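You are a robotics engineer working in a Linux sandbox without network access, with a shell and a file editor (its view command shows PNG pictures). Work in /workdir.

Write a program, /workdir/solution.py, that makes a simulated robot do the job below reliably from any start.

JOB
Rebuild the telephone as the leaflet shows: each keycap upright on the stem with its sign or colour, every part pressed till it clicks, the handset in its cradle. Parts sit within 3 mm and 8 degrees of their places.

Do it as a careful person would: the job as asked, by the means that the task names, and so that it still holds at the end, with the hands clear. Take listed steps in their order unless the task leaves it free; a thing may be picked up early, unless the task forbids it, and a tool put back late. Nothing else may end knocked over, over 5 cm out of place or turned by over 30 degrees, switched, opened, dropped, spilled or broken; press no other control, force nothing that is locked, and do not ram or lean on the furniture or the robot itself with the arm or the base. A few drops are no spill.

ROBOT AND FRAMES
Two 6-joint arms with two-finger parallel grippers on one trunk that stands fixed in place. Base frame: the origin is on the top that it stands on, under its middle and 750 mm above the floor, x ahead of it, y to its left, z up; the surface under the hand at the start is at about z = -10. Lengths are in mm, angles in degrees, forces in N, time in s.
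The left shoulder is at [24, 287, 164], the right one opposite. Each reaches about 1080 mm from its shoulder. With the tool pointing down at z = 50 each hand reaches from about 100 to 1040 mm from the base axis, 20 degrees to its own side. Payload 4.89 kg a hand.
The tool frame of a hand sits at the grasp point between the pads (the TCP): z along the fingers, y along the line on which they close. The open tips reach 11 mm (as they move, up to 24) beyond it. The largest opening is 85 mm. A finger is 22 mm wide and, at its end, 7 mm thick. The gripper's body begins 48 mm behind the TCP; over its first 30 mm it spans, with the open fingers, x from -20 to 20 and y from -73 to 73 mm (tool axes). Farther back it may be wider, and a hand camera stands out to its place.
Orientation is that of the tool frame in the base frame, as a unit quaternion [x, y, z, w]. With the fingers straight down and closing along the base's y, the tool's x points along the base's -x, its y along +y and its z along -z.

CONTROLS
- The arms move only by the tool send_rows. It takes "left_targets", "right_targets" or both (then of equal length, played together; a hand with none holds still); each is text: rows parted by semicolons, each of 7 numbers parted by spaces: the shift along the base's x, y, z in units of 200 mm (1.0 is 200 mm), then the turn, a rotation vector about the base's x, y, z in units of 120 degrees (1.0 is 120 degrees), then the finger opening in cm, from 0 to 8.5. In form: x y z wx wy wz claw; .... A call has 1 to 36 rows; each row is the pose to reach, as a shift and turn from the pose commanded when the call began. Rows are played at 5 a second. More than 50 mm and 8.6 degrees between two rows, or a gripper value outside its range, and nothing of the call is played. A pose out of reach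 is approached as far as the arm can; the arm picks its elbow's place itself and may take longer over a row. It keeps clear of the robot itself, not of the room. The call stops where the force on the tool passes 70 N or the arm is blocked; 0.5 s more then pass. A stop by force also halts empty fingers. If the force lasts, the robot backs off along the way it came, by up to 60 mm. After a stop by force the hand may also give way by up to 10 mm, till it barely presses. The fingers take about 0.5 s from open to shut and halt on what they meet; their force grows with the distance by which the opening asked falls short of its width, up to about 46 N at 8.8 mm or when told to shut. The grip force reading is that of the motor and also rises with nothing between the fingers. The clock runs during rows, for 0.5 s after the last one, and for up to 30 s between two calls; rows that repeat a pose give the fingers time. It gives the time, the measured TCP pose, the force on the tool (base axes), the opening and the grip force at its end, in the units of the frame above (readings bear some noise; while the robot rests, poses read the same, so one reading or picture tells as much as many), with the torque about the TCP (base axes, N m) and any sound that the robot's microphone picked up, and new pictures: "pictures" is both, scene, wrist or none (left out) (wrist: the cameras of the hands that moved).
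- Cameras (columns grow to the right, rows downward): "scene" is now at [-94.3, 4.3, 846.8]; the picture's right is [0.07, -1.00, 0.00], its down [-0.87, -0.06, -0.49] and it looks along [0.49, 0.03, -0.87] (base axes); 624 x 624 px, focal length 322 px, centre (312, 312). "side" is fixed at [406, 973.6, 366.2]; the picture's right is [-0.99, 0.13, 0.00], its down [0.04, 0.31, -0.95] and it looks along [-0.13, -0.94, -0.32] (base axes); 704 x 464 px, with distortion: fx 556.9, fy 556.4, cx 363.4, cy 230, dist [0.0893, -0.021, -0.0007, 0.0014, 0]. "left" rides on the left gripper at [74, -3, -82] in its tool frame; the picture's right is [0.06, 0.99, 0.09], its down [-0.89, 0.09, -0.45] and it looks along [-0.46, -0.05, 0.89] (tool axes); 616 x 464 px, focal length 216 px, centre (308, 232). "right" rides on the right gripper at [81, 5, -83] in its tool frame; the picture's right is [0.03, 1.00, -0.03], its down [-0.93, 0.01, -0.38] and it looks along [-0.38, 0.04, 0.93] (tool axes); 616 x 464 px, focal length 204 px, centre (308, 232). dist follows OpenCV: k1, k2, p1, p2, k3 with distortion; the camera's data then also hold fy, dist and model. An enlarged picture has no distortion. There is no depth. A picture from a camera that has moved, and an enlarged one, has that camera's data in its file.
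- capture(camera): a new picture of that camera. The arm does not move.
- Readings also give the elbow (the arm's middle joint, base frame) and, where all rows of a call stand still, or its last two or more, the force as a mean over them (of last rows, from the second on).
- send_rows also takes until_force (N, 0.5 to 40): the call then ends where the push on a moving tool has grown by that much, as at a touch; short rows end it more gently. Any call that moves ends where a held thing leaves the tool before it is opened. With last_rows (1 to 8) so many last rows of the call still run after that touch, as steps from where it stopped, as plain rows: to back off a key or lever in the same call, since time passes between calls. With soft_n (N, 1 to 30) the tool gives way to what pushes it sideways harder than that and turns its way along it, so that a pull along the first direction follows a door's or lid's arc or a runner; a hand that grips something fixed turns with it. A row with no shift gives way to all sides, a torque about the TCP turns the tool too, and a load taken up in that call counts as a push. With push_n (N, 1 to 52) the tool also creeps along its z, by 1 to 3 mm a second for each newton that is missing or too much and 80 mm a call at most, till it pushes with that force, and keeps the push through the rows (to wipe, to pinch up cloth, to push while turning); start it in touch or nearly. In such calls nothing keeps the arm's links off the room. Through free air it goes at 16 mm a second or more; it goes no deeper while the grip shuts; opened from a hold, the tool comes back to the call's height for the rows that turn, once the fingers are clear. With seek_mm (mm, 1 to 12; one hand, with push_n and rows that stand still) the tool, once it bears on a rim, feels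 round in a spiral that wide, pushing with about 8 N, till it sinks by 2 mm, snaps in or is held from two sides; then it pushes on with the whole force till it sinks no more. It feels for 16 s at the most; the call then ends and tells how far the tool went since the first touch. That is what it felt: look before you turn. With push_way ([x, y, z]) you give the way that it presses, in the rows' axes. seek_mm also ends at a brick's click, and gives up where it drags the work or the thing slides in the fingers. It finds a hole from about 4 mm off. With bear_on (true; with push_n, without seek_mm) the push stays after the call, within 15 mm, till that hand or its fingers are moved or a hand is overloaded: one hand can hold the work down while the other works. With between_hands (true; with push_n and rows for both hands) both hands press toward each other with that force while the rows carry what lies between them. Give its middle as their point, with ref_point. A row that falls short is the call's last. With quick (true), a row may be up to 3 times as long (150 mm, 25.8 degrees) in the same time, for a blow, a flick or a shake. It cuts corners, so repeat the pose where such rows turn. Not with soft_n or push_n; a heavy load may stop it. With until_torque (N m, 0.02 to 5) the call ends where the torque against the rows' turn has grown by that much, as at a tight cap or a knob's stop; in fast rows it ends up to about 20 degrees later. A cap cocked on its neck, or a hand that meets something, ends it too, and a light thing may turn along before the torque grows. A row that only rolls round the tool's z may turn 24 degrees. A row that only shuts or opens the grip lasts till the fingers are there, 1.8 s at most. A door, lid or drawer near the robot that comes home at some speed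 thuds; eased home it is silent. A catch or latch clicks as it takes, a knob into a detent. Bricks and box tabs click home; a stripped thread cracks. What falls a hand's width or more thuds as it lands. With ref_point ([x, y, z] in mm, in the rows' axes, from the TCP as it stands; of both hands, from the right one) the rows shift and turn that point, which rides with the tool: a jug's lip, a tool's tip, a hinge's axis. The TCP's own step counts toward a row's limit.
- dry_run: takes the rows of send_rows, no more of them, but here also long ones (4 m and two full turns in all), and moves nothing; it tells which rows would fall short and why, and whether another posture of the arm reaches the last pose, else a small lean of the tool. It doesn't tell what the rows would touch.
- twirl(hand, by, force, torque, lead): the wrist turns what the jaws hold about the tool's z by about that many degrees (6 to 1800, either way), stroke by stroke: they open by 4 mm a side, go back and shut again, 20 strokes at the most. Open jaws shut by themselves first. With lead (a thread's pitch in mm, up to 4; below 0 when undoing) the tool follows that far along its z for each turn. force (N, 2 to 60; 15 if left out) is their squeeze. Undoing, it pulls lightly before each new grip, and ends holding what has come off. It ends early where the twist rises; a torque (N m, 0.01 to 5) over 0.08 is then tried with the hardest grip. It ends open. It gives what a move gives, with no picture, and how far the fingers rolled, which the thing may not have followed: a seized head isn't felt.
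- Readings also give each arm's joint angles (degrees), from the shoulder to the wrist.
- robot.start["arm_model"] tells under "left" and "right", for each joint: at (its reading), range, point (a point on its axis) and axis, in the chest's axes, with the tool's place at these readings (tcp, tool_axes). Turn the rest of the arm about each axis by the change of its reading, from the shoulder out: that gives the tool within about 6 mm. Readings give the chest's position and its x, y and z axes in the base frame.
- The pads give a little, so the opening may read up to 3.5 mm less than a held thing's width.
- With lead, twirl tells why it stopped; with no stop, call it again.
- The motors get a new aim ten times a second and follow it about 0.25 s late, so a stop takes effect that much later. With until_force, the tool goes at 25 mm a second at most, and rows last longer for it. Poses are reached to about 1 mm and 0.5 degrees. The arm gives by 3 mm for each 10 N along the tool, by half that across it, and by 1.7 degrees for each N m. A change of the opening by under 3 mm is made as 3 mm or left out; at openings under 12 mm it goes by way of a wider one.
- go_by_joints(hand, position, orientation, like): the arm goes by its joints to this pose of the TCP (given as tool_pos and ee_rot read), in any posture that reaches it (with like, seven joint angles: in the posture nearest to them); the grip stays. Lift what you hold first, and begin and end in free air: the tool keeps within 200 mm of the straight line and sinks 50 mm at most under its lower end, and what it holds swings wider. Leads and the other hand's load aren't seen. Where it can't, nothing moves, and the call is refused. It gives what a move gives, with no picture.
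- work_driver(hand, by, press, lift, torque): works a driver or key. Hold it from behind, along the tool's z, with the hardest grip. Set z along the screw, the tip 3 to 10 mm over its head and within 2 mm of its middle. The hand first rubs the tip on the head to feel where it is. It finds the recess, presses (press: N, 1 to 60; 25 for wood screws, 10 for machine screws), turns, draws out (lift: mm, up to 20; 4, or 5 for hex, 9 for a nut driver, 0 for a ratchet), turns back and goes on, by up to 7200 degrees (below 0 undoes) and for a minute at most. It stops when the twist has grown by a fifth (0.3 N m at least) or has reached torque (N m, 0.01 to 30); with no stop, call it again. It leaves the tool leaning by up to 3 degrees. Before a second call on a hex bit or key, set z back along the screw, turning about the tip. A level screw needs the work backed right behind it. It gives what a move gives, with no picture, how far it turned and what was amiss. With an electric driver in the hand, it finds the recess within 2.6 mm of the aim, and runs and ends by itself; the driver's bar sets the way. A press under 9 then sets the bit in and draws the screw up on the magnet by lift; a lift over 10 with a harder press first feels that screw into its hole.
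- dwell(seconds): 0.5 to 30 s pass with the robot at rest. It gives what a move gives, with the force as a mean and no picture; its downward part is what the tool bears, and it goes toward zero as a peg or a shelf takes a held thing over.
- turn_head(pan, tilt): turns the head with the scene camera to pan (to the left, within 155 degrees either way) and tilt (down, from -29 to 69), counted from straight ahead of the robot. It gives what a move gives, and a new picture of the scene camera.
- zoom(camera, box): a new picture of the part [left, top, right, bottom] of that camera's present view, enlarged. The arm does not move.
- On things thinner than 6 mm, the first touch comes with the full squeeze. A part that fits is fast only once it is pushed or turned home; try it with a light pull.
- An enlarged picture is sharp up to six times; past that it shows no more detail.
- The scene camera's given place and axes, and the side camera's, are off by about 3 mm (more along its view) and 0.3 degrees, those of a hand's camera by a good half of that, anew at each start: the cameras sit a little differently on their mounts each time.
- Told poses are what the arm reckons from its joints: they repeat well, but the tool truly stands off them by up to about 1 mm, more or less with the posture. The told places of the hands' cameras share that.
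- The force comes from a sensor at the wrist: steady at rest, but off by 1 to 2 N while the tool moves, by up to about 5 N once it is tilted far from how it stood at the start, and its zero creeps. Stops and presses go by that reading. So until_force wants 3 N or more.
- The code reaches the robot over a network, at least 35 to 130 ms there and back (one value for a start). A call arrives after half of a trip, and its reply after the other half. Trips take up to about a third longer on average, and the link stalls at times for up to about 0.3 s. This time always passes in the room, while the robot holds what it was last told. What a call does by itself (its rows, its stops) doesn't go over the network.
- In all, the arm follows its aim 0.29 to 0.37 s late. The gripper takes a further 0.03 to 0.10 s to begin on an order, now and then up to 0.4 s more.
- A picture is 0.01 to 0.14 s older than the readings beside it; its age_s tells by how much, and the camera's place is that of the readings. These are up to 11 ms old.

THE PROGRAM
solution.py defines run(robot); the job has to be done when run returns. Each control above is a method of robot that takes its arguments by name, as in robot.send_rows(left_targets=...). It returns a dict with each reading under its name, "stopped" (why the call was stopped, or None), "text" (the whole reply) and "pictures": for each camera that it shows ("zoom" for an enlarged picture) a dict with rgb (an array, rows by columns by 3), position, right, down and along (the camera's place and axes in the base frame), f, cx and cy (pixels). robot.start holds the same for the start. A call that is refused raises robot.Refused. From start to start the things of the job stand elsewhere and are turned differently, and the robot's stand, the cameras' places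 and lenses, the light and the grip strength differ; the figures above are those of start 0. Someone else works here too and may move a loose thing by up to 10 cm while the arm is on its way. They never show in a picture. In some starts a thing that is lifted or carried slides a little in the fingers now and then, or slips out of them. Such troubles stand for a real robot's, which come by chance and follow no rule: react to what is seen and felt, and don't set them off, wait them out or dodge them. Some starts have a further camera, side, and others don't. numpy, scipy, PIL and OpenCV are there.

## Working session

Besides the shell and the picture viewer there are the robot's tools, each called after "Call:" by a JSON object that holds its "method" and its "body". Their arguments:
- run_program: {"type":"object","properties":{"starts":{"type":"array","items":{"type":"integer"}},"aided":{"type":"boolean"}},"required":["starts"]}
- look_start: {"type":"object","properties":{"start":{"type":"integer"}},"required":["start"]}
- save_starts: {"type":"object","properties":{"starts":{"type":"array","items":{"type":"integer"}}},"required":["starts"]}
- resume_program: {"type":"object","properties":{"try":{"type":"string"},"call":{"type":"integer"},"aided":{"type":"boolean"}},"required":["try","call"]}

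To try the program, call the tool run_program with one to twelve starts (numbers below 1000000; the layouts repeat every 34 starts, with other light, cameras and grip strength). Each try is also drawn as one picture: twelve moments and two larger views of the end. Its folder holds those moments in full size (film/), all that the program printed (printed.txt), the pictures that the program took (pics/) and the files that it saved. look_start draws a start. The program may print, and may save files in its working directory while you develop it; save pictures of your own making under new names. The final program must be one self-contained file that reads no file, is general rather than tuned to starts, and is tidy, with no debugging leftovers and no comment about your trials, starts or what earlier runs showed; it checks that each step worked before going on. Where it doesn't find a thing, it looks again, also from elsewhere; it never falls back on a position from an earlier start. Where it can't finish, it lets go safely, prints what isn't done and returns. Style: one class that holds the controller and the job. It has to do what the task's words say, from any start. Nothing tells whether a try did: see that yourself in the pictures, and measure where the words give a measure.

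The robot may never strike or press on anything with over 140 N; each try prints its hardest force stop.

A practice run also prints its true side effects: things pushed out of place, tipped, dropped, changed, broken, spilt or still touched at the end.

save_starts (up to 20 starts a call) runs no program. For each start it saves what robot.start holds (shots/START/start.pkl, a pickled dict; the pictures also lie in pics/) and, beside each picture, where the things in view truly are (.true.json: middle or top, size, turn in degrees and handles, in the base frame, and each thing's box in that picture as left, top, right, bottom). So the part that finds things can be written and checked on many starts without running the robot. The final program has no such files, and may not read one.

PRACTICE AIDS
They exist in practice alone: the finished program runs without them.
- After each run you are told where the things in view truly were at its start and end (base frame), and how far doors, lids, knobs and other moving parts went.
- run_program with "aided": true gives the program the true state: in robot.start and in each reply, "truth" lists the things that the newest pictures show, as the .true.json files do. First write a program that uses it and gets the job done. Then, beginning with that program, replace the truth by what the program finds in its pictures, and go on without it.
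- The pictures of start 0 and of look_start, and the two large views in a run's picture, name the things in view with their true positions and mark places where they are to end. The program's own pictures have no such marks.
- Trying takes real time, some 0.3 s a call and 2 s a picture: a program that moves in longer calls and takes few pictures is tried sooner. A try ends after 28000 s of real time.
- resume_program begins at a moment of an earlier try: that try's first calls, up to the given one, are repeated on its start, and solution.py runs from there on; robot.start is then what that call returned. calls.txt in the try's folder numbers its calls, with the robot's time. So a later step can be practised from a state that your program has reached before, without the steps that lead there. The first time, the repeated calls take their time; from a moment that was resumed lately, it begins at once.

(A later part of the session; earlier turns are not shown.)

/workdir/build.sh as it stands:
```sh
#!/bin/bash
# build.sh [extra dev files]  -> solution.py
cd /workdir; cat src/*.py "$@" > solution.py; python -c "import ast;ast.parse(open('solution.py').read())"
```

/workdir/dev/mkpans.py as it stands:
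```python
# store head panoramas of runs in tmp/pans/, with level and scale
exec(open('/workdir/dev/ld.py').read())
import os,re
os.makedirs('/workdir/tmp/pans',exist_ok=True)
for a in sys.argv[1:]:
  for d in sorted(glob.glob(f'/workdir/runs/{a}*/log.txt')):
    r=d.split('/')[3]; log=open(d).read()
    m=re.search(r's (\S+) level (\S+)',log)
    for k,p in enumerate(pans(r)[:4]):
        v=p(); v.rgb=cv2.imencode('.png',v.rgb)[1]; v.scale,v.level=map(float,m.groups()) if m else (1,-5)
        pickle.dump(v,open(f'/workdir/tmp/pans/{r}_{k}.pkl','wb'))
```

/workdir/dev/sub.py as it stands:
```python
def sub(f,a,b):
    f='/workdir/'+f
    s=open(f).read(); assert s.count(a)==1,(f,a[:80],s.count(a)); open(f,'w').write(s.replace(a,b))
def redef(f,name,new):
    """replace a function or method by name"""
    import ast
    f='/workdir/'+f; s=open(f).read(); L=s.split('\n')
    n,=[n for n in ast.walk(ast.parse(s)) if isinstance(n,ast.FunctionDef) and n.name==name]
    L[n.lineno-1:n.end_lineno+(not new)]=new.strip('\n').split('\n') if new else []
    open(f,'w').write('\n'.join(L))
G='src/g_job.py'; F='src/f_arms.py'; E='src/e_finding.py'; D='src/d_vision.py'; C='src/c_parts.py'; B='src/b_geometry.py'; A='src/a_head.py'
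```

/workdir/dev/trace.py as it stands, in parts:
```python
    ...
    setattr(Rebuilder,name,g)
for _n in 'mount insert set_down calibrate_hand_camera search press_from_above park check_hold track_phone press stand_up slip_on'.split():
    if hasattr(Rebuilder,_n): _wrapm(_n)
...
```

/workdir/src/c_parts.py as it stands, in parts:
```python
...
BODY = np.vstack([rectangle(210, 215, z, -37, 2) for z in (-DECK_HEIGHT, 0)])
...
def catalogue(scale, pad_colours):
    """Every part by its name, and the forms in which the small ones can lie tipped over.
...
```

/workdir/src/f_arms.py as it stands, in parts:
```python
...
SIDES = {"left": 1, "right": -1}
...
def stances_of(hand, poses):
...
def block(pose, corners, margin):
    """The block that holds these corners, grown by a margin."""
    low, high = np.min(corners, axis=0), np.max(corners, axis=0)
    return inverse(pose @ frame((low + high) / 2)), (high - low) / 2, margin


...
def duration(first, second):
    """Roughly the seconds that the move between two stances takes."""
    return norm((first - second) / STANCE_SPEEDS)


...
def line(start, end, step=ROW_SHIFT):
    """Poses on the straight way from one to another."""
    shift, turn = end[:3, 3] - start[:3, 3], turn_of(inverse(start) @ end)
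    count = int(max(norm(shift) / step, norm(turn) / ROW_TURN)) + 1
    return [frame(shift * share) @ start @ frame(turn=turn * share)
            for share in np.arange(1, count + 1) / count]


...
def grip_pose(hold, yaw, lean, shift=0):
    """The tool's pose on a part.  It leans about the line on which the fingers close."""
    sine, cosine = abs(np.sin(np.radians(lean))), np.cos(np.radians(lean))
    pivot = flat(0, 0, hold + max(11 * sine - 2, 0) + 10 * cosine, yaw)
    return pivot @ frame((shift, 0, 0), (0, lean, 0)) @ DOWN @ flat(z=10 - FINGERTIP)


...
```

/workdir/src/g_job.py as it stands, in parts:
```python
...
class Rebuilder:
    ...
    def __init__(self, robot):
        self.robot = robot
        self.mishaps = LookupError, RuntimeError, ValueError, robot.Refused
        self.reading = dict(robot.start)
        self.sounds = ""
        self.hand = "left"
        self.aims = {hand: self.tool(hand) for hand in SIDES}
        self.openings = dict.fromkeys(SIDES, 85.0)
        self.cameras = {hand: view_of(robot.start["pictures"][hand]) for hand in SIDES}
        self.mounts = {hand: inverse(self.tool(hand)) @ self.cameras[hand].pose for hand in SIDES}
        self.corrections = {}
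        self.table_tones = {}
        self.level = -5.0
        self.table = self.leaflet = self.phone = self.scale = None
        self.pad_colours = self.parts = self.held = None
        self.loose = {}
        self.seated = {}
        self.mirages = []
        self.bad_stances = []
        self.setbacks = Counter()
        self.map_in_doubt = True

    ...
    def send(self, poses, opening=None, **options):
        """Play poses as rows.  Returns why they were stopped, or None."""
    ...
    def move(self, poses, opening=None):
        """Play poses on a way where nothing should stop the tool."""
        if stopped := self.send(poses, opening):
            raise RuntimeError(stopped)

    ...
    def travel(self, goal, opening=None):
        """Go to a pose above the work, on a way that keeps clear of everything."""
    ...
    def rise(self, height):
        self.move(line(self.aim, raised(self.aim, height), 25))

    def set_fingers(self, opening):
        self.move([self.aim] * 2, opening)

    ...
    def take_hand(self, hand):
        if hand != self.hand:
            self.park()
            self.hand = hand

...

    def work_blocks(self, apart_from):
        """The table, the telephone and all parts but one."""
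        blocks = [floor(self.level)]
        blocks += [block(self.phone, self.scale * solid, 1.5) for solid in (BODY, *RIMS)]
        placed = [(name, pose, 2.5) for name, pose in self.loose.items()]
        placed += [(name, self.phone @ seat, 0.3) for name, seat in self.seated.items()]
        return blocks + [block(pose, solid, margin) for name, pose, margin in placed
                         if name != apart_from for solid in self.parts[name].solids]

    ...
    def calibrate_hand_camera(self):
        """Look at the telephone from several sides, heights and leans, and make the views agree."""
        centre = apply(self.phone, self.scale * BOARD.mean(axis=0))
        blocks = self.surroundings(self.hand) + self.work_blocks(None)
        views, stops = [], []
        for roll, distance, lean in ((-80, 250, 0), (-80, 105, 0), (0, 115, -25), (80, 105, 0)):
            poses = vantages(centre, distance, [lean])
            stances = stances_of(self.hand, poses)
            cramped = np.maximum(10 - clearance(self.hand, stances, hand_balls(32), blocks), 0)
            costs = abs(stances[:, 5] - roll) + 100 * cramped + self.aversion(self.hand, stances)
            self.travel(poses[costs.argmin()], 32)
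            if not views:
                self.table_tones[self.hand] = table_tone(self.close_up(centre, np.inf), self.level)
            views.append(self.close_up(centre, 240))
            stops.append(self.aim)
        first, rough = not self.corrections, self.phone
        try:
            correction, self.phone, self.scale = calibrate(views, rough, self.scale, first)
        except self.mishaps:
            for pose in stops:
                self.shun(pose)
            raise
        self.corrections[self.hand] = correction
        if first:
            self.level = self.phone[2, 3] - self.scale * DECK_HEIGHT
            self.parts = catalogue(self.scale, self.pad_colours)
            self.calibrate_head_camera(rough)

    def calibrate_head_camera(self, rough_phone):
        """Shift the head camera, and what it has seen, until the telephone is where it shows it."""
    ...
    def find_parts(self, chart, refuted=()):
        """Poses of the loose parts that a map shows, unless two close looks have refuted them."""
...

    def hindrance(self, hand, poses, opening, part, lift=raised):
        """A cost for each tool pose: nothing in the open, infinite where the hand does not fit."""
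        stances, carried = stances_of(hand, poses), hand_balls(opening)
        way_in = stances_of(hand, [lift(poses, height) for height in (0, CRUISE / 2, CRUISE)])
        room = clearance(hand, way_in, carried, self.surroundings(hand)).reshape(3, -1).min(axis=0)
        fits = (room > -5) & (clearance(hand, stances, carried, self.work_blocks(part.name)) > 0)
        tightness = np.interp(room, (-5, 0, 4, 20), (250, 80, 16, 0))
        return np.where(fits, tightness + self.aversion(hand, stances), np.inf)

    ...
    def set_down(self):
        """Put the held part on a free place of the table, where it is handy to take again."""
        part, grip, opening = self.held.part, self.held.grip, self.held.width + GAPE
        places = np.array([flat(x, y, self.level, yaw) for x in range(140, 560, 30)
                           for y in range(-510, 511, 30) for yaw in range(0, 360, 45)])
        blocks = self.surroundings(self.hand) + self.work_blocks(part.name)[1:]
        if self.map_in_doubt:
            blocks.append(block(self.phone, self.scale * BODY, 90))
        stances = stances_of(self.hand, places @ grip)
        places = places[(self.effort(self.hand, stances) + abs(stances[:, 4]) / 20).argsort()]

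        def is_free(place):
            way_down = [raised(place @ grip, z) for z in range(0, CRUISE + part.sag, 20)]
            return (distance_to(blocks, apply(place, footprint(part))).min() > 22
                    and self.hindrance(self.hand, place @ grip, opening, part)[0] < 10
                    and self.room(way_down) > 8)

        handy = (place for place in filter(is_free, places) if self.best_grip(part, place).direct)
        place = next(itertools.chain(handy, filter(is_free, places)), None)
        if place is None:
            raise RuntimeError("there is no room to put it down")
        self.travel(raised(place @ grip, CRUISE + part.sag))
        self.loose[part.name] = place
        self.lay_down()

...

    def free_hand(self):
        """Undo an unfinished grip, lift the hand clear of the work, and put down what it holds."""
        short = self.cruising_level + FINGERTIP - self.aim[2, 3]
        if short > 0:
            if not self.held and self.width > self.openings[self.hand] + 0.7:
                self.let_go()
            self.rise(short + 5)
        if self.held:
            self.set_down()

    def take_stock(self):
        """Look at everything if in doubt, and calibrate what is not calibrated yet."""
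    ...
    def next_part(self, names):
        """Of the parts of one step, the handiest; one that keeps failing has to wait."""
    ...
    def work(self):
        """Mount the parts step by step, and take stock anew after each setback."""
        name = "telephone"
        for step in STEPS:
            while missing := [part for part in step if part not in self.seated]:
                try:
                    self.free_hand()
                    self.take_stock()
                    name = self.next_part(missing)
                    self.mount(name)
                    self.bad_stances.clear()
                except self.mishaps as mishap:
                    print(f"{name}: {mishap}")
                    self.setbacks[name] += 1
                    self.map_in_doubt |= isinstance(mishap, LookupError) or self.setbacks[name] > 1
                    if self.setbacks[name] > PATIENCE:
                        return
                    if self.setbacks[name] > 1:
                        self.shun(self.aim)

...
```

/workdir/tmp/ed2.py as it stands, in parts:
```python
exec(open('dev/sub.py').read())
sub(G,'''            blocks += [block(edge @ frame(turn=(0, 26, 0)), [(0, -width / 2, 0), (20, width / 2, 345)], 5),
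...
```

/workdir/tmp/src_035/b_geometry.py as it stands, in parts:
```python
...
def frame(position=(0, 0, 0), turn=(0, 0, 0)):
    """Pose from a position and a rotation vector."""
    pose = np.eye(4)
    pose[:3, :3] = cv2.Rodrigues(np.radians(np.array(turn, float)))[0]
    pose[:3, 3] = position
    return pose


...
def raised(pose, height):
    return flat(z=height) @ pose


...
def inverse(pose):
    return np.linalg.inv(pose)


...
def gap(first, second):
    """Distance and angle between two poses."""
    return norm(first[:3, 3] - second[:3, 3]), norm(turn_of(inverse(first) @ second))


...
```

```bash
cd /workdir && python - <<'E'
exec(open('dev/sub.py').read())
sub(G,'''        self.table = self.leaflet = self.phone = self.scale = None
''','''        self.table = self.leaflet = self.phone = self.phone_home = self.scale = None
''')
sub(G,'''            self.parts = catalogue(self.scale, self.pad_colours)
        self.loose = self.find_parts(chart, self.mirages)
''','''            self.parts = catalogue(self.scale, self.pad_colours)
            self.phone_home = self.phone
        self.loose = self.find_parts(chart, self.mirages)
''')
sub(G,'''        if self.map_in_doubt:
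            blocks.append(block(self.phone, self.scale * BODY, 90))
''','''        blocks += [block(self.phone_home, self.scale * BODY, 0),
                   block(self.phone, self.scale * BODY, 90 * self.map_in_doubt)]
''')
sub(G,'''    def free_hand(self):''','''    def slide_phone_home(self):
        """Take the telephone by a rim of its cradle, and slide it off what it may stand on."""
        grips = np.array([frame(self.scale * rim[:4].mean(axis=0)) @ grip_pose(3, yaw, lean)
                          for rim in RIMS for yaw in range(0, 360, 90) for lean in (0, 30)])
        home = raised(self.phone_home, (self.phone - self.phone_home)[2, 3])
        offers = []
        for hand in SIDES:
            ends = self.phone @ grips, home @ grips
            costs = (sum(self.hindrance(hand, poses, 78) for poses in ends) + 20 * grips[:, 2, 2]
                     + duration(*(stances_of(hand, poses) for poses in ends)))
            offers.append((costs.min(), hand, grips[costs.argmin()]))
        cost, hand, grip = min(offers)
        if cost == np.inf:
            raise RuntimeError("no hand can get at the telephone")
        self.take_hand(hand)
        self.travel(raised(self.phone @ grip, 40), 78)
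        self.map_in_doubt = True
        if not self.send(line(self.aim, raised(self.aim, -60), 5), until_force=6):
            raise LookupError("the telephone is not where it was")
        self.rise(7)
        self.set_fingers(45)
        if self.width > 48:
            self.move(line(self.aim, home @ inverse(self.phone) @ self.aim, 6))
        self.set_fingers(78)
        self.rise(40)

    def free_hand(self):''')
sub(G,'''    def hindrance(self, hand, poses, opening, part, lift=raised):''','''    def hindrance(self, hand, poses, opening, part=None, lift=raised):''')
sub(G,'''self.work_blocks(part.name)) > 0)''','''self.work_blocks(part)) > 0)''')
sub(G,'''    def work_blocks(self, apart_from):''','''    def work_blocks(self, apart_from=None):''')
sub(G,'''                         if name != apart_from for solid in self.parts[name].solids]''','''                         if self.parts[name] is not apart_from for solid in self.parts[name].solids]''')
s=open(G).read().replace('work_blocks(None)','work_blocks()').replace('work_blocks(part.name)','work_blocks(part)'); open(G,'w').write(s)
sub(G,'''                    name = self.next_part(missing)
''','''                    if self.setbacks[name] > 1 and gap(self.phone, self.phone_home)[0] > 40:
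                        self.slide_phone_home()
                        self.take_stock()
                    name = self.next_part(missing)
''')
E
sed -i "s/stand_up slip_on'/stand_up slip_on slide_phone_home lift'/" dev/trace.py; grep -n "work_blocks" src/g_job.py; ./build.sh dev/trace.py; awk 'length>100' src/*.py
```

```text
159:    def work_blocks(self, apart_from=None):
207:        blocks = self.surroundings(self.hand) + self.work_blocks()
320:        low = self.work_blocks() if self.parts else []
411:        fits = (room > -5) & (clearance(hand, stances, carried, self.work_blocks(part)) > 0)
509:            sideways = self.room(line(self.aim, start, 15), self.work_blocks()[1:])
602:        blocks = self.surroundings(self.hand) + self.work_blocks(part)[1:]
```

```bash
cd /workdir && python - <<'E'
exec(open('dev/sub.py').read())
redef(G,'slide_phone_home','''    def slide_phone_home(self):
        """Take the telephone by a rim of its cradle, and slide it off what it may stand on."""
        grips = np.array([frame(self.scale * rim[:4].mean(axis=0)) @ grip_pose(3, yaw, 0)
                          for rim in RIMS for yaw in range(0, 360, 90)])
        home = raised(self.phone_home, (self.phone - self.phone_home)[2, 3])
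        starts, ends = self.phone @ grips, home @ grips
        costs = {hand: self.hindrance(hand, starts, 78) + self.hindrance(hand, ends, 78)
                 + duration(stances_of(hand, starts), stances_of(hand, ends)) for hand in SIDES}
        hand = min(SIDES, key=lambda hand: costs[hand].min())
        if costs[hand].min() == np.inf:
            return
        self.take_hand(hand)
        self.travel(raised(starts[costs[hand].argmin()], 40), 78)
        self.map_in_doubt = True
        self.send(line(self.aim, raised(self.aim, -62), 5), until_force=6)
        self.rise(8)
        self.set_fingers(40)
        if self.width > 46:
            self.move(line(self.aim, home @ inverse(self.phone) @ self.aim, 6))
        self.set_fingers(78)
        self.rise(50)
''')
E
./build.sh dev/trace.py
```

```text
(no output)
```

Call:
{"method": "run_program", "body": {"starts": [21,23,24,25,26], "aided": true}}

```text
start 21: the program ran to its end; ended at 651 s after 431 calls; force stops 0; side effects: none; picture: runs/038_start21/film.png
truly, at the start (base frame, mm): telephone base middle [347.0, 85.0, 11.0], turned -85.0 degrees; washed handset middle [192.0, 435.0, 8.0], turned 170.0 degrees; one keycap middle [302.0, -230.0, -3.0], turned -7.0 degrees; two keycap middle [181.0, 192.0, -3.0], turned -49.0 degrees; three keycap middle [299.0, 282.0, -3.0], turned 100.0 degrees; four keycap middle [372.0, -60.0, -3.0], turned 158.0 degrees; five keycap middle [51.0, -159.0, -3.0], turned -22.0 degrees; six keycap middle [290.0, -121.0, -3.0], turned -165.0 degrees; seven keycap middle [455.0, 444.0, -3.0], turned 169.0 degrees; eight keycap middle [316.0, 411.0, -3.0], turned -63.0 degrees; nine keycap middle [150.0, 238.0, -3.0], turned -12.0 degrees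; star keycap middle [477.0, 516.0, -3.0], turned -157.0 degrees; zero keycap middle [274.0, -87.0, -3.0], turned 86.0 degrees; hash keycap middle [238.0, 350.0, -3.0], turned -98.0 degrees; help keycap middle [342.0, 336.0, -3.0], turned -79.0 degrees; reception keycap middle [342.0, 263.0, -3.0], turned -84.0 degrees
truly, at the end (base frame, mm): telephone base middle [347.0, 85.0, 11.0], turned -85.0 degrees; washed handset middle [340.0, 159.0, 41.0], turned 95.0 degrees; one keycap middle [345.0, 80.0, 30.0], turned -85.0 degrees; two keycap middle [348.0, 47.0, 30.0], turned -85.0 degrees; three keycap middle [350.0, 14.0, 30.0], turned -85.0 degrees; four keycap middle [318.0, 78.0, 30.0], turned -86.0 degrees; five keycap middle [321.0, 45.0, 30.0], turned -86.0 degrees; six keycap middle [324.0, 12.0, 30.0], turned -84.0 degrees; seven keycap middle [292.0, 76.0, 30.0], turned -85.0 degrees; eight keycap middle [295.0, 43.0, 30.0], turned -85.0 degrees; nine keycap middle [297.0, 9.0, 30.0], turned -85.0 degrees; star keycap middle [266.0, 74.0, 30.0], turned -86.0 degrees; zero keycap middle [268.0, 40.0, 30.0], turned -86.0 degrees; hash keycap middle [271.0, 7.0, 30.0], turned -85.0 degrees; help keycap middle [406.0, 95.0, 30.0], turned -85.0 degrees; reception keycap middle [409.0, 66.0, 30.0], turned -85.0 degrees
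#382 handset: the arm fell short
#383 handset: the arm fell short
seated 20 t=651 real=649 cpu=71

start 23: the program ran to its end; ended at 710 s after 476 calls; force stops 0; side effects: none; picture: runs/038_start23/film.png
truly, at the start (base frame, mm): telephone base middle [280.0, 35.0, 13.0], turned -96.0 degrees; washed handset middle [295.0, 437.0, 10.0], turned 9.0 degrees; one keycap middle [406.0, -79.0, 0.0], turned 17.0 degrees; two keycap middle [404.0, -205.0, 0.0], turned 67.0 degrees; three keycap middle [106.0, -141.0, 0.0], turned -20.0 degrees; four keycap middle [428.0, -122.0, 0.0], turned -54.0 degrees; five keycap middle [116.0, 196.0, 0.0], turned 154.0 degrees; six keycap middle [164.0, 381.0, 0.0], turned -17.0 degrees; seven keycap middle [89.0, 244.0, 0.0], turned -146.0 degrees; eight keycap middle [208.0, -118.0, 0.0], turned -65.0 degrees; nine keycap middle [307.0, 244.0, 0.0], turned 137.0 degrees; star keycap middle [46.0, -148.0, 0.0], turned 132.0 degrees; zero keycap middle [35.0, 96.0, 0.0], turned -85.0 degrees; hash keycap middle [138.0, -70.0, 0.0], turned -135.0 degrees; help keycap middle [184.0, 294.0, 0.0], turned -12.0 degrees; reception keycap middle [334.0, 298.0, 0.0], turned 114.0 degrees
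truly, at the end (base frame, mm): telephone base middle [283.0, 27.0, 13.0], turned -95.0 degrees; washed handset middle [291.0, 98.0, 42.0], turned 85.0 degrees; one keycap middle [281.0, 22.0, 31.0], turned -95.0 degrees; two keycap middle [278.0, -9.0, 31.0], turned -95.0 degrees; three keycap middle [276.0, -41.0, 31.0], turned -95.0 degrees; four keycap middle [256.0, 24.0, 31.0], turned -95.0 degrees; five keycap middle [253.0, -7.0, 31.0], turned -95.0 degrees; six keycap middle [250.0, -38.0, 31.0], turned -96.0 degrees; seven keycap middle [231.0, 27.0, 31.0], turned -95.0 degrees; eight keycap middle [228.0, -5.0, 31.0], turned -95.0 degrees; nine keycap middle [225.0, -36.0, 31.0], turned -96.0 degrees; star keycap middle [206.0, 29.0, 31.0], turned -94.0 degrees; zero keycap middle [203.0, -3.0, 31.0], turned -92.0 degrees; hash keycap middle [200.0, -34.0, 31.0], turned -95.0 degrees; help keycap middle [341.0, 27.0, 31.0], turned -95.0 degrees; reception keycap middle [338.0, -1.0, 31.0], turned -95.0 degrees
#224 8: the telephone is not where it was
#384 face plate: it does not slip onto its seat
seated 20 t=710 real=723 cpu=61

start 24: the program ran to its end; ended at 551 s after 351 calls; force stops 0; side effects: none; picture: runs/038_start24/film.png
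truly, at the start (base frame, mm): telephone base middle [329.0, 133.0, 20.0], turned -84.0 degrees; washed handset middle [388.0, 461.0, 17.0], turned -95.0 degrees; one keycap middle [378.0, 580.0, 6.0], turned 155.0 degrees; two keycap middle [130.0, 95.0, 6.0], turned -61.0 degrees; three keycap middle [175.0, 365.0, 6.0], turned -148.0 degrees; four keycap middle [196.0, -196.0, 6.0], turned 62.0 degrees; five keycap middle [341.0, -90.0, 6.0], turned 145.0 degrees; six keycap middle [268.0, -39.0, 6.0], turned -133.0 degrees; seven keycap middle [318.0, -202.0, 6.0], turned -34.0 degrees; eight keycap middle [310.0, -9.0, 6.0], turned -97.0 degrees; nine keycap middle [178.0, 309.0, 6.0], turned -139.0 degrees; star keycap middle [88.0, 135.0, 6.0], turned 68.0 degrees; zero keycap middle [259.0, -84.0, 6.0], turned -31.0 degrees; hash keycap middle [424.0, 307.0, 6.0], turned 103.0 degrees; help keycap middle [150.0, 124.0, 6.0], turned -62.0 degrees; reception keycap middle [289.0, 278.0, 6.0], turned -171.0 degrees
truly, at the end (base frame, mm): telephone base middle [328.0, 132.0, 20.0], turned -84.0 degrees; washed handset middle [319.0, 207.0, 51.0], turned 96.0 degrees; one keycap middle [326.0, 126.0, 40.0], turned -83.0 degrees; two keycap middle [330.0, 93.0, 40.0], turned -84.0 degrees; three keycap middle [333.0, 59.0, 40.0], turned -84.0 degrees; four keycap middle [299.0, 123.0, 40.0], turned -84.0 degrees; five keycap middle [303.0, 90.0, 40.0], turned -85.0 degrees; six keycap middle [306.0, 56.0, 40.0], turned -83.0 degrees; seven keycap middle [272.0, 121.0, 40.0], turned -83.0 degrees; eight keycap middle [276.0, 87.0, 40.0], turned -85.0 degrees; nine keycap middle [280.0, 53.0, 40.0], turned -85.0 degrees; star keycap middle [246.0, 118.0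, 40.0], turned -84.0 degrees; zero keycap middle [249.0, 84.0, 40.0], turned -84.0 degrees; hash keycap middle [253.0, 50.0, 40.0], turned -84.0 degrees; help keycap middle [388.0, 144.0, 40.0], turned -84.0 degrees; reception keycap middle [391.0, 114.0, 40.0], turned -84.0 degrees
seated 20 t=551 real=560 cpu=41

start 25: the program ran to its end; ended at 414 s after 288 calls; force stops 0; side effects: none; picture: runs/038_start25/film.png
truly, at the start (base frame, mm): telephone base middle [239.0, 69.0, 18.0], turned -97.0 degrees; washed handset middle [345.0, 479.0, 15.0], turned -100.0 degrees; one keycap middle [163.0, 316.0, 4.0], turned -178.0 degrees; two keycap middle [188.0, 377.0, 4.0], turned 177.0 degrees; three keycap middle [268.0, 264.0, 4.0], turned -50.0 degrees; four keycap middle [384.0, 8.0, 4.0], turned 177.0 degrees; five keycap middle [385.0, 71.0, 4.0], turned 17.0 degrees; six keycap middle [44.0, 107.0, 4.0], turned 171.0 degrees; seven keycap middle [121.0, 272.0, 4.0], turned -170.0 degrees; eight keycap middle [-77.0, -55.0, 4.0], turned 106.0 degrees; nine keycap middle [38.0, 260.0, 4.0], turned 33.0 degrees; star keycap middle [448.0, 267.0, 4.0], turned -35.0 degrees; zero keycap middle [54.0, -56.0, 4.0], turned 78.0 degrees; hash keycap middle [203.0, 282.0, 4.0], turned 168.0 degrees; help keycap middle [349.0, 246.0, 4.0], turned 73.0 degrees; reception keycap middle [-39.0, -215.0, 4.0], turned -171.0 degrees
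truly, at the end (base frame, mm): telephone base middle [236.0, 68.0, 18.0], turned -97.0 degrees; washed handset middle [345.0, 479.0, 15.0], turned -100.0 degrees; one keycap middle [233.0, 63.0, 38.0], turned -96.0 degrees; two keycap middle [229.0, 30.0, 38.0], turned -97.0 degrees; three keycap middle [225.0, -4.0, 38.0], turned -97.0 degrees; four keycap middle [206.0, 67.0, 38.0], turned -97.0 degrees; five keycap middle [202.0, 33.0, 38.0], turned -98.0 degrees; six keycap middle [198.0, 0.0, 38.0], turned -96.0 degrees; seven keycap middle [180.0, 70.0, 38.0], turned -97.0 degrees; eight keycap middle [-77.0, -55.0, 4.0], turned 106.0 degrees; nine keycap middle [171.0, 3.0, 38.0], turned -96.0 degrees; star keycap middle [153.0, 73.0, 38.0], turned -97.0 degrees; zero keycap middle [54.0, -56.0, 4.0], turned 78.0 degrees; hash keycap middle [145.0, 6.0, 38.0], turned -97.0 degrees; help keycap middle [297.0, 66.0, 38.0], turned -97.0 degrees; housekeeping keycap middle [290.0, 7.0, 38.0], turned -97.0 degrees
#124 6: it is not where it was
~~~^^^^^^^^^^^^^^^^^^
  File "solution.py", line 1689, in g
    r=f(s,*a,**k)
  File "solution.py", line 1371, in approach
    self.travel(above, choice.width + GAPE)
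    ~~~~~~~~~~~^^^^^^^^^^^^^^^^^^^^^^^^^^^^
  File "solution.py", line 1013, in travel
    chain = route(start, end, lambda way: clearance(self.hand, way, carried, blocks) - BERTH)
  File "solution.py", line 1666, in g
    t=show(a,r)
  File "solution.py", line 1672, in <lambda>
    _wrapf('route',lambda a,r: len(r)>2 and 'via %d'%(len(r)-2))
                               ~~~^^^
TypeError: object of type 'NoneType' has no len()

seated 14 t=414 real=473 cpu=66

start 26: the program ran to its end; ended at 1157 s after 923 calls; force stops 0; side effects: none; picture: runs/038_start26/film.png
truly, at the start (base frame, mm): telephone base middle [270.0, -78.0, 17.0], turned -87.0 degrees; washed handset middle [125.0, 310.0, 14.0], turned -94.0 degrees; one keycap middle [48.0, -314.0, 3.0], turned -34.0 degrees; two keycap middle [120.0, -325.0, 3.0], turned -155.0 degrees; three keycap middle [230.0, -226.0, 3.0], turned 4.0 degrees; four keycap middle [288.0, 58.0, 3.0], turned -169.0 degrees; five keycap middle [37.0, 142.0, 3.0], turned -23.0 degrees; six keycap middle [154.0, -343.0, 3.0], turned -33.0 degrees; seven keycap middle [269.0, -242.0, 3.0], turned -108.0 degrees; eight keycap middle [271.0, 340.0, 3.0], turned -35.0 degrees; nine keycap middle [40.0, 194.0, 3.0], turned -42.0 degrees; star keycap middle [73.0, 6.0, 3.0], turned 103.0 degrees; zero keycap middle [375.0, 330.0, 3.0], turned 43.0 degrees; hash keycap middle [312.0, 172.0, 3.0], turned 164.0 degrees; help keycap middle [253.0, 133.0, 3.0], turned 80.0 degrees; reception keycap middle [45.0, -72.0, 3.0], turned 129.0 degrees
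truly, at the end (base frame, mm): telephone base middle [267.0, -87.0, 17.0], turned -85.0 degrees; washed handset middle [125.0, 310.0, 14.0], turned -94.0 degrees; one keycap middle [265.0, -92.0, 35.0], turned -85.0 degrees; two keycap middle [268.0, -123.0, 35.0], turned -85.0 degrees; three keycap middle [270.0, -154.0, 35.0], turned -86.0 degrees; four keycap middle [241.0, -94.0, 35.0], turned -86.0 degrees; five keycap middle [243.0, -125.0, 35.0], turned -86.0 degrees; six keycap middle [245.0, -156.0, 35.0], turned -84.0 degrees; seven keycap middle [216.0, -95.0, 35.0], turned -85.0 degrees; eight keycap middle [218.0, -127.0, 35.0], turned -85.0 degrees; nine keycap middle [221.0, -158.0, 35.0], turned -85.0 degrees; star keycap middle [191.0, -97.0, 35.0], turned -86.0 degrees; zero keycap middle [193.0, -129.0, 35.0], turned -86.0 degrees; hash keycap middle [196.0, -160.0, 35.0], turned -85.0 degrees; help keycap middle [323.0, -77.0, 35.0], turned -85.0 degrees; reception keycap middle [325.0, -104.0, 35.0], turned -85.0 degrees
#206 1: the telephone is not where it was
#339 *: it has slid in the fingers
#399 hook cap: it is not where it was
#439 handset: no hand can get at it
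#439 handset: no hand can get at it
#539 handset: the arm fell short
#565 handset: no hand can get at it
#591 handset: no hand can get at it
#692 handset: the arm fell short
#793 handset: the arm fell short
#819 handset: no hand can get at it
#922 handset: the arm fell short
#923 Not mounted: handset.
seated 19 t=1157 real=1289 cpu=313
```

```bash
cd /workdir && sed -i "s/lambda a,r: len(r)>2 and/lambda a,r: r and len(r)>2 and/" dev/trace.py; python dev/mkpans.py 038; rm -rf runs/036*/pics runs/037*/pics runs/038*/pics; grep -v '^      pic' runs/038_start26/log.txt | sed -n '/mount handset/,$p' | cut -c1-150 | head -64; echo; grep -B7 '!!!' runs/038_start21/log.txt | cut -c1-150
```

```text
  > mount handset
  > approach handset
  > search handset
  > stand_up handset
      #433 t=633.1 l n=6 [176.8, -0.3, 115.4] F [0.9, -1.4, -1.7] w 32.5   
  > stand_up handset
!!! handset: no hand can get at it
  > mount handset
  > approach handset
!!! handset: no hand can get at it
  > survey
  > park
      route via 1
      #440 t=647.6 l n=18 [-74.6, 175.5, 704.9] F [0.9, -0.5, -1.2] w 20.3   
  < survey phone (267.7 -122.6 28.9|-85.3) s 0.976 missing ['handset'] {}
  > mount handset
  > approach handset
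  > search handset
  > stand_up handset
      route via 1
      #459 t=657.7 l n=18 [173.5, -25.1, 114.7] F [1.0, -1.2, -1.0] w 32.5   
  > stand_up handset
      #466 t=664.1 l n=14 [258.1, -501.6, 115.0] F [0.3, 0.3, -1.7] w 32.5   
  > stand_up handset
      route via 2
      #473 t=674.8 l n=35 [283.5, 544.7, 115.4] F [1.1, -1.8, -1.2] w 32.5   
  > stand_up handset
      #480 t=682.9 l n=14 [93.7, 138.2, 115.0] F [0.5, -0.6, -1.8] w 32.5   
  > stand_up handset
      #487 t=690.3 l n=9 [106.3, -90.1, 114.9] F [0.5, -0.8, -1.8] w 32.5   
  > stand_up handset
      #494 t=698.4 l n=18 [455.9, -190.8, 140.8] F [0.0, -0.5, -0.6] w 32.5   
  > stand_up handset
      route via 3
      #501 t=706.1 l n=24 [517.4, 348.0, 114.9] F [-0.1, 0.0, -1.7] w 32.5   
  > stand_up handset
      route via 2
      #508 t=716.0 l n=36 [313.3, -375.0, 114.8] F [0.2, -0.2, -1.8] w 32.5   
  > stand_up handset
      #515 t=722.0 l n=8 [316.8, -130.0, 115.2] F [0.7, -1.4, -1.4] w 32.5   
  > stand_up handset
      #522 t=727.6 l n=7 [304.3, 81.4, 115.5] F [0.5, -1.0, -1.1] w 32.5   
  > stand_up handset
      #529 t=733.7 l n=8 [268.0, 316.2, 115.0] F [0.7, -1.9, -0.5] w 32.5   
  > stand_up handset
  > park
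      #536 t=745.0 l n=19 [-73.7, 175.3, 705.4] F [0.7, -0.7, -1.0] w 20.3   
      route via 1
      #537 t=750.6 r n=23 [137.2, 309.2, 100.4] F [-1.8, 0.0, 0.4] w 40.1   
  > measure handset
      fit_large (125.1 309.7 -2.3|85.8) 0.988
  < approach right w 31.2 lean 45 cost 125.1 direct False
  > pick
      #539 t=752.5 r n=4 [138.1, 308.9, 87.1] F [-3.0, 0.6, 0.4] w 40.1   {'right hand out of reach, approached as far as the arm can': "row 1 (row 1:
!!! handset: the arm fell short
  > survey
  > park
      route via 2
      #540 t=758.0 r n=22 [-73.5, -175.3, 705.7] F [-0.9, 0.1, 0.4] w 19.9   
  < survey phone (267.7 -122.6 28.9|-85.3) s 0.976 missing ['handset'] {}
  > mount handset
  > approach handset
  > search handset
  > stand_up handset

      #378 t=555.4 l n=4 [340.2, 159.9, 52.4] F [-6.0, 3.7, 26.3] w 16.4 snap  
      #379 t=556.3 l n=1 [340.2, 159.9, 52.4] F [0.7, 0.5, 0.5] w 16.4   
      #380 t=557.6 l n=2 [340.2, 159.9, 52.3] F [0.5, 0.5, -0.6] w 20.4   
      #381 t=558.7 l n=2 [340.0, 160.1, 82.7] F [-0.1, 0.4, -1.5] w 20.4   
  > mount handset
  > approach handset
      #382 t=564.5 l n=17 [204.8, 464.6, 91.0] F [1.2, 1.1, -1.4] w 42.4   {'left hand out of reach, approached as far as the arm can': "row 15 (row 1
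!!! handset: the arm fell short
  > mount handset
  > approach handset
      #383 t=567.4 l n=3 [203.9, 465.6, 91.0] F [1.4, 1.0, -1.4] w 42.4   {'left hand out of reach, approached as far as the arm can': "row 1 (row 1: 
!!! handset: the arm fell short
```

```bash
cd /workdir && wc -l src/*.py && grep -n '!!!' runs/038_start26/log.txt | cut -c1-250 && grep -n -B14 -A3 '^#539\|#539' runs/038_start26/log.txt | cut -c1-600 | tail -40
```

```text
   23 src/a_head.py
   83 src/b_geometry.py
  116 src/c_parts.py
   22 src/cz_signs.py
  138 src/d_vision.py
  307 src/e_finding.py
  215 src/f_arms.py
  749 src/g_job.py
 1653 total
380:!!! 1: the telephone is not where it was
619:!!! *: it has slid in the fingers
742:!!! hook cap: it is not where it was
790:!!! handset: no hand can get at it
793:!!! handset: no hand can get at it
905:!!! handset: the arm fell short
924:!!! handset: no hand can get at it
942:!!! handset: no hand can get at it
1054:!!! handset: the arm fell short
1167:!!! handset: the arm fell short
1186:!!! handset: no hand can get at it
1302:!!! handset: the arm fell short
1306:!!! Not mounted: handset.
890-      pic 165 #532
891-      pic 166 #533
892-      pic 167 #534
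893-      pic 168 #535
894-  > stand_up handset
895-  > park
896-      #536 t=745.0 l n=19 [-73.7, 175.3, 705.4] F [0.7, -0.7, -1.0] w 20.3   
897-      route via 1
898-      #537 t=750.6 r n=23 [137.2, 309.2, 100.4] F [-1.8, 0.0, 0.4] w 40.1   
899-  > measure handset
900-      pic 169 #538
901-      fit_large (125.1 309.7 -2.3|85.8) 0.988
902-  < approach right w 31.2 lean 45 cost 125.1 direct False
903-  > pick
904:      #539 t=752.5 r n=4 [138.1, 308.9, 87.1] F [-3.0, 0.6, 0.4] w 40.1   {'right hand out of reach, approached as far as the arm can': "row 1 (row 1: the arm would meet the robot's body; short by 6.0 mm and 0.0 degrees)"}
905-!!! handset: the arm fell short
906-  > survey
907-  > park
```

```bash
cd /workdir && cat src/f_arms.py
```

```text
# ---------------------------------------------------------------------------------- the arms
# A stance is (heading, reach, height of the tool, pitch, tilt, roll).  Each entry belongs to one
# or two joints, so a straight line between two stances is a move that the arm can follow.
# The arms are modelled as balls (x, y, z, radius), everything else as rounded blocks.

SIDES = {"left": 1, "right": -1}
UPPER_ARM, FOREARM, WRIST_LINK, WRIST_OFFSET, HAND_LENGTH, FINGERTIP = 425, 392, 100, 134, 242, 23.6
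DOWN = frame(turn=(0, 180, 0))
PARKED = {hand: flat(-74, 175 * side, 705, -90 * side) @ DOWN for hand, side in SIDES.items()}
STIFFNESS = 2.9
ROW_SHIFT, ROW_TURN = 45, 8.3
STANCE_SPEEDS = np.array([22, 220, 220, 35, 35, 40])
DETOURS = (-50, -300, -100, 0, 0, 0), (50, 300, 400, 0, 0, 0)


def shoulder(hand):
    return np.array([60.0, 420 * SIDES[hand], 164])


def stances_of(hand, poses):
    poses = np.reshape(poses, (-1, 4, 4))
    x, y, _ = (poses[:, :3, 3] - HAND_LENGTH * poses[:, :3, 2] - shoulder(hand)).T
    reach = np.sqrt(np.maximum(x * x + y * y - WRIST_OFFSET ** 2, 1))
    heading = np.arctan2(y, x) + SIDES[hand] * np.arctan2(WRIST_OFFSET, reach)
    wrist = (Rotation.from_euler("z", -heading[:, None])
             * Rotation.from_matrix((poses @ DOWN)[:, :3, :3]))
    return np.column_stack([np.degrees(heading), reach, poses[:, 2, 3],
                            wrist.as_euler("YXZ", degrees=True)])


def poses_of(hand, stances):
    swing = Rotation.from_euler("z", stances[:, :1], degrees=True)
    poses = np.tile(np.eye(4), (len(stances), 1, 1))
    bend = Rotation.from_euler("YXZ", stances[:, 3:], degrees=True)
    poses[:, :3, :3] = (swing * bend).as_matrix()
    poses = poses @ DOWN
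    wrist = swing.apply(stances[:, 1:2] * (1, 0, 0) - (0, WRIST_OFFSET * SIDES[hand], 0))
    poses[:, :3, 3] = shoulder(hand) + wrist + HAND_LENGTH * poses[:, :3, 2]
    poses[:, 2, 3] = stances[:, 2]
    return poses


def finger_balls(opening):
    """Both fingers with their linkage, in the tool's frame."""
    half = opening / 2
    finger = [(x, half + 3.8, z, 3.9) for x in (-7.5, 0, 7.5) for z in (20, 13, 6, -1)]
    finger += [(x, half + out, z, radius) for x in (-9, 9)
               for out, z, radius in ((9, -14, 10), (22, -27, 13), (34, -46, 16))]
    finger += [(0, 52, -68, 23), (0, 22, -62, 26)]
    return np.vstack([finger, np.multiply(finger, (1, -1, 1, 1))])


def hand_balls(opening):
    """Fingers, gripper body and camera, in the tool's frame."""
    body = [(0, 0, z, 42) for z in (-105, -135, -165, -200, -235, -262)]
    body += [ball for y in (-14, 14) for ball in ((-42, y, -98, 22), (78, y, -100, 28))]
    return np.vstack([finger_balls(opening), body])


def arm_balls(hand, stances, carried):
    """Balls of the upper arm, the forearm and what the tool carries; and the joints' reserve."""
    poses = poses_of(hand, stances)
    pitch = np.radians(stances[:, 3])
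    wrist = stances[:, 1] + 1j * (poses[:, 2, 3] - HAND_LENGTH * poses[:, 2, 2] - shoulder(hand)[2])
    cuff = wrist - WRIST_LINK * np.exp(-1j * pitch)
    span = abs(cuff)
    cosine = (UPPER_ARM ** 2 + span ** 2 - FOREARM ** 2) / (2 * UPPER_ARM * span)
    elbow = UPPER_ARM * cuff / span * np.exp(1j * np.arccos(np.clip(cosine, -1, 1)))

    def link(start, start_offset, end, end_offset, radius, count):
        upright = np.linspace(start, end, count, axis=1)
        inward = SIDES[hand] * np.linspace(start_offset, end_offset, count)
        level = (upright.real - 1j * inward) * np.exp(1j * np.radians(stances[:, :1]))
        return (np.stack([level.real, level.imag, upright.imag, np.zeros(level.shape)], axis=2)
                + (*shoulder(hand), radius))

    upper = link(0 * elbow, 138, elbow, 138, 66, 8)
    lower = np.hstack([link(elbow, 70, elbow, 10, 66, 2), link(elbow, 7, cuff, 7, 52, 9),
                       link(cuff - 28j, 7, cuff - 28j, 50, 52, 2),
                       link(cuff, 50, cuff, WRIST_OFFSET, 50, 3),
                       link(cuff, WRIST_OFFSET, wrist, WRIST_OFFSET, 48, 3)])
    tool = np.tile(carried, (len(poses), 1, 1))
    tool[..., :3] = carried[:, :3] @ poses[:, :3, :3].transpose(0, 2, 1) + poses[:, None, :3, 3]
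    reserve = np.min([800 - span, span - 140, stances[:, 1] - 60, 171 - abs(stances[:, 5]),
                      165 - abs(stances[:, 0])], axis=0)
    return upper, lower, tool, reserve


def block(pose, corners, margin):
    """The block that holds these corners, grown by a margin."""
    low, high = np.min(corners, axis=0), np.max(corners, axis=0)
    return inverse(pose @ frame((low + high) / 2)), (high - low) / 2, margin


def floor(level):
    """The block that fills everything below a level."""
    return block(flat(), [(-2e3, -2e3, -2e3), (2e3, 2e3, level)], 0)


def robot_blocks():
    """The two feet of the arms, and the post with its bracket, pole and head."""
    level = flat()
    feet = [block(frame(shoulder(hand) * (1, 1, 0)), [(0, 0, 42), (0, 0, top)], radius)
            for hand in SIDES for top, radius in ((42, 99), (205, 70))]
    return feet + [block(level, [(0, 0, -20), (0, 0, 22)], 54),
                   block(level, [(-34, -34, 0), (34, 34, 88)], 8),
                   block(level, [(-75, -27, 88), (72, 27, 108)], 3),
                   block(frame((-3, 0, 108), (0, -11.9, 0)), [(0, 0, 0), (0, 0, 720)], 32),
                   block(frame((-3, 0, 108), (0, -11.9, 0)), [(0, 0, 220), (0, 0, 400)], 46),
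                   block(frame((-130, 0, 860)), [(0, 0, 0)], 75)]


def distance_to(blocks, points):
    nearest = np.full(np.shape(points)[:-1], np.inf)
    for into, half, margin in blocks:
        beyond = abs(apply(into, points)) - half
        distance = norm(np.maximum(beyond, 0)) + np.minimum(beyond.max(axis=-1), 0)
        nearest = np.minimum(nearest, distance - margin)
    return nearest


def clearance(hand, stances, carried, blocks):
    """For each stance, the least room between the arm and the blocks, itself or its limits."""
    upper, lower, tool, reserve = arm_balls(hand, stances, carried)
    balls = np.hstack([upper[:, 3:], lower, tool])
    outer = (distance_to(blocks, balls[..., :3]) - balls[..., 3]).min(axis=1)
    own = norm(tool[:, :, None, :3] - upper[:, None, :, :3]) - tool[..., 3:] - upper[:, None, :, 3]
    return np.min([outer, own.min(axis=(1, 2)) - 10, reserve], axis=0)


def duration(first, second):
    """Roughly the seconds that the move between two stances takes."""
    return norm((first - second) / STANCE_SPEEDS)


def sweep(hand, start, end):
    """Stances from one to another, each within a row's length of the one before."""
    poses = poses_of(hand, np.linspace(start, end, 21))
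    shift = norm(np.diff(poses[:, :3, 3], axis=0)).max() / ROW_SHIFT
    turn = norm(turn_of(inverse(poses[:-1]) @ poses[1:])).max() / ROW_TURN
    return np.linspace(start, end, int(20 * max(shift, turn)) + 2)[1:]


def line(start, end, step=ROW_SHIFT):
    """Poses on the straight way from one to another."""
    shift, turn = end[:3, 3] - start[:3, 3], turn_of(inverse(start) @ end)
    count = int(max(norm(shift) / step, norm(turn) / ROW_TURN)) + 1
    return [frame(shift * share) @ start @ frame(turn=turn * share)
            for share in np.arange(1, count + 1) / count]


def route(start, goal, room):
    """A short chain of stances from start to goal on which room(stances) stays positive, or None.

    Two random trees grow toward each other.  Near an end that lacks room, the way may lack as much.
    """
    ends = np.array([start, goal])
    lacks = 2 - room(ends)
    random = np.random.default_rng(0)

    def advance(first, second):
        way = np.linspace(first, second, int(12 * duration(first, second)) + 3)
        excused = lacks - 15 * np.maximum(duration(way[:, None], ends) - 0.5, 0)
        blocked = room(way) + excused.max(axis=1, initial=0) < 0
        return way[blocked.argmax() * 3 // 4] if blocked.any() else second

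    def is_free(*stances):
        return all(advance(*leg) is leg[1] for leg in itertools.pairwise(stances))

    def tightened(chain):
        for pull in (1, 1, 0.5, 0.5, 0.25, 1):
            for index in range(len(chain) - 2, 0, -1):
                before, corner, after = chain[index - 1:index + 2]
                instead = [] if pull == 1 else [corner + pull * ((before + after) / 2 - corner)]
                if is_free(before, *instead, after):
                    chain[index:index + 1] = instead
        return chain

    if is_free(start, goal):
        return [start, goal]
    trees = [[start]], [[goal]]
    for count in range(1500):
        shares = np.clip(random.uniform(-0.4, 1.4, 3), 0, 1)[[0, 0, 0, 1, 1, 2]]
        target = start + shares * (goal - start) + random.uniform(*DETOURS) * random.uniform()
        for tree in trees[::1 if count % 2 else -1]:
            chain = tree[duration(np.array([branch[-1] for branch in tree]), target).argmin()]
            target = advance(chain[-1], target)
            tree.append(chain + [target])
        forward, backward = (tree[-1] for tree in trees)
        if forward[-1] is backward[-1]:
            return tightened(forward + backward[-2::-1])
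    return None


def grip_pose(hold, yaw, lean, shift=0):
    """The tool's pose on a part.  It leans about the line on which the fingers close."""
    sine, cosine = abs(np.sin(np.radians(lean))), np.cos(np.radians(lean))
    pivot = flat(0, 0, hold + max(11 * sine - 2, 0) + 10 * cosine, yaw)
    return pivot @ frame((shift, 0, 0), (0, lean, 0)) @ DOWN @ flat(z=10 - FINGERTIP)


def rolled(form, grip):
    """A leaning grip after a quarter turn to the other side, high enough for the fingertips."""
    grip = frame(turn=(0, np.copysign(90, grip[0, 2]), 0)) @ raised(grip, -form.height / 2)
    tips = apply(grip, [(x, 0, FINGERTIP) for x in (-11, 11)])
    return raised(grip, max(np.ptp(form.solids[0][:, 0]) / 2, 3 - tips[:, 2].min()))


def vantages(point, distance, leans, ahead=50):
    """Tool poses all round from which the hand's camera sees a point clear of the fingers."""
    standoff = DOWN @ flat(-ahead, 0, -distance)
    return np.array([flat(*point, yaw) @ frame(turn=(0, lean, 0)) @ standoff
                     for yaw in range(0, 360, 15) for lean in leans])
```

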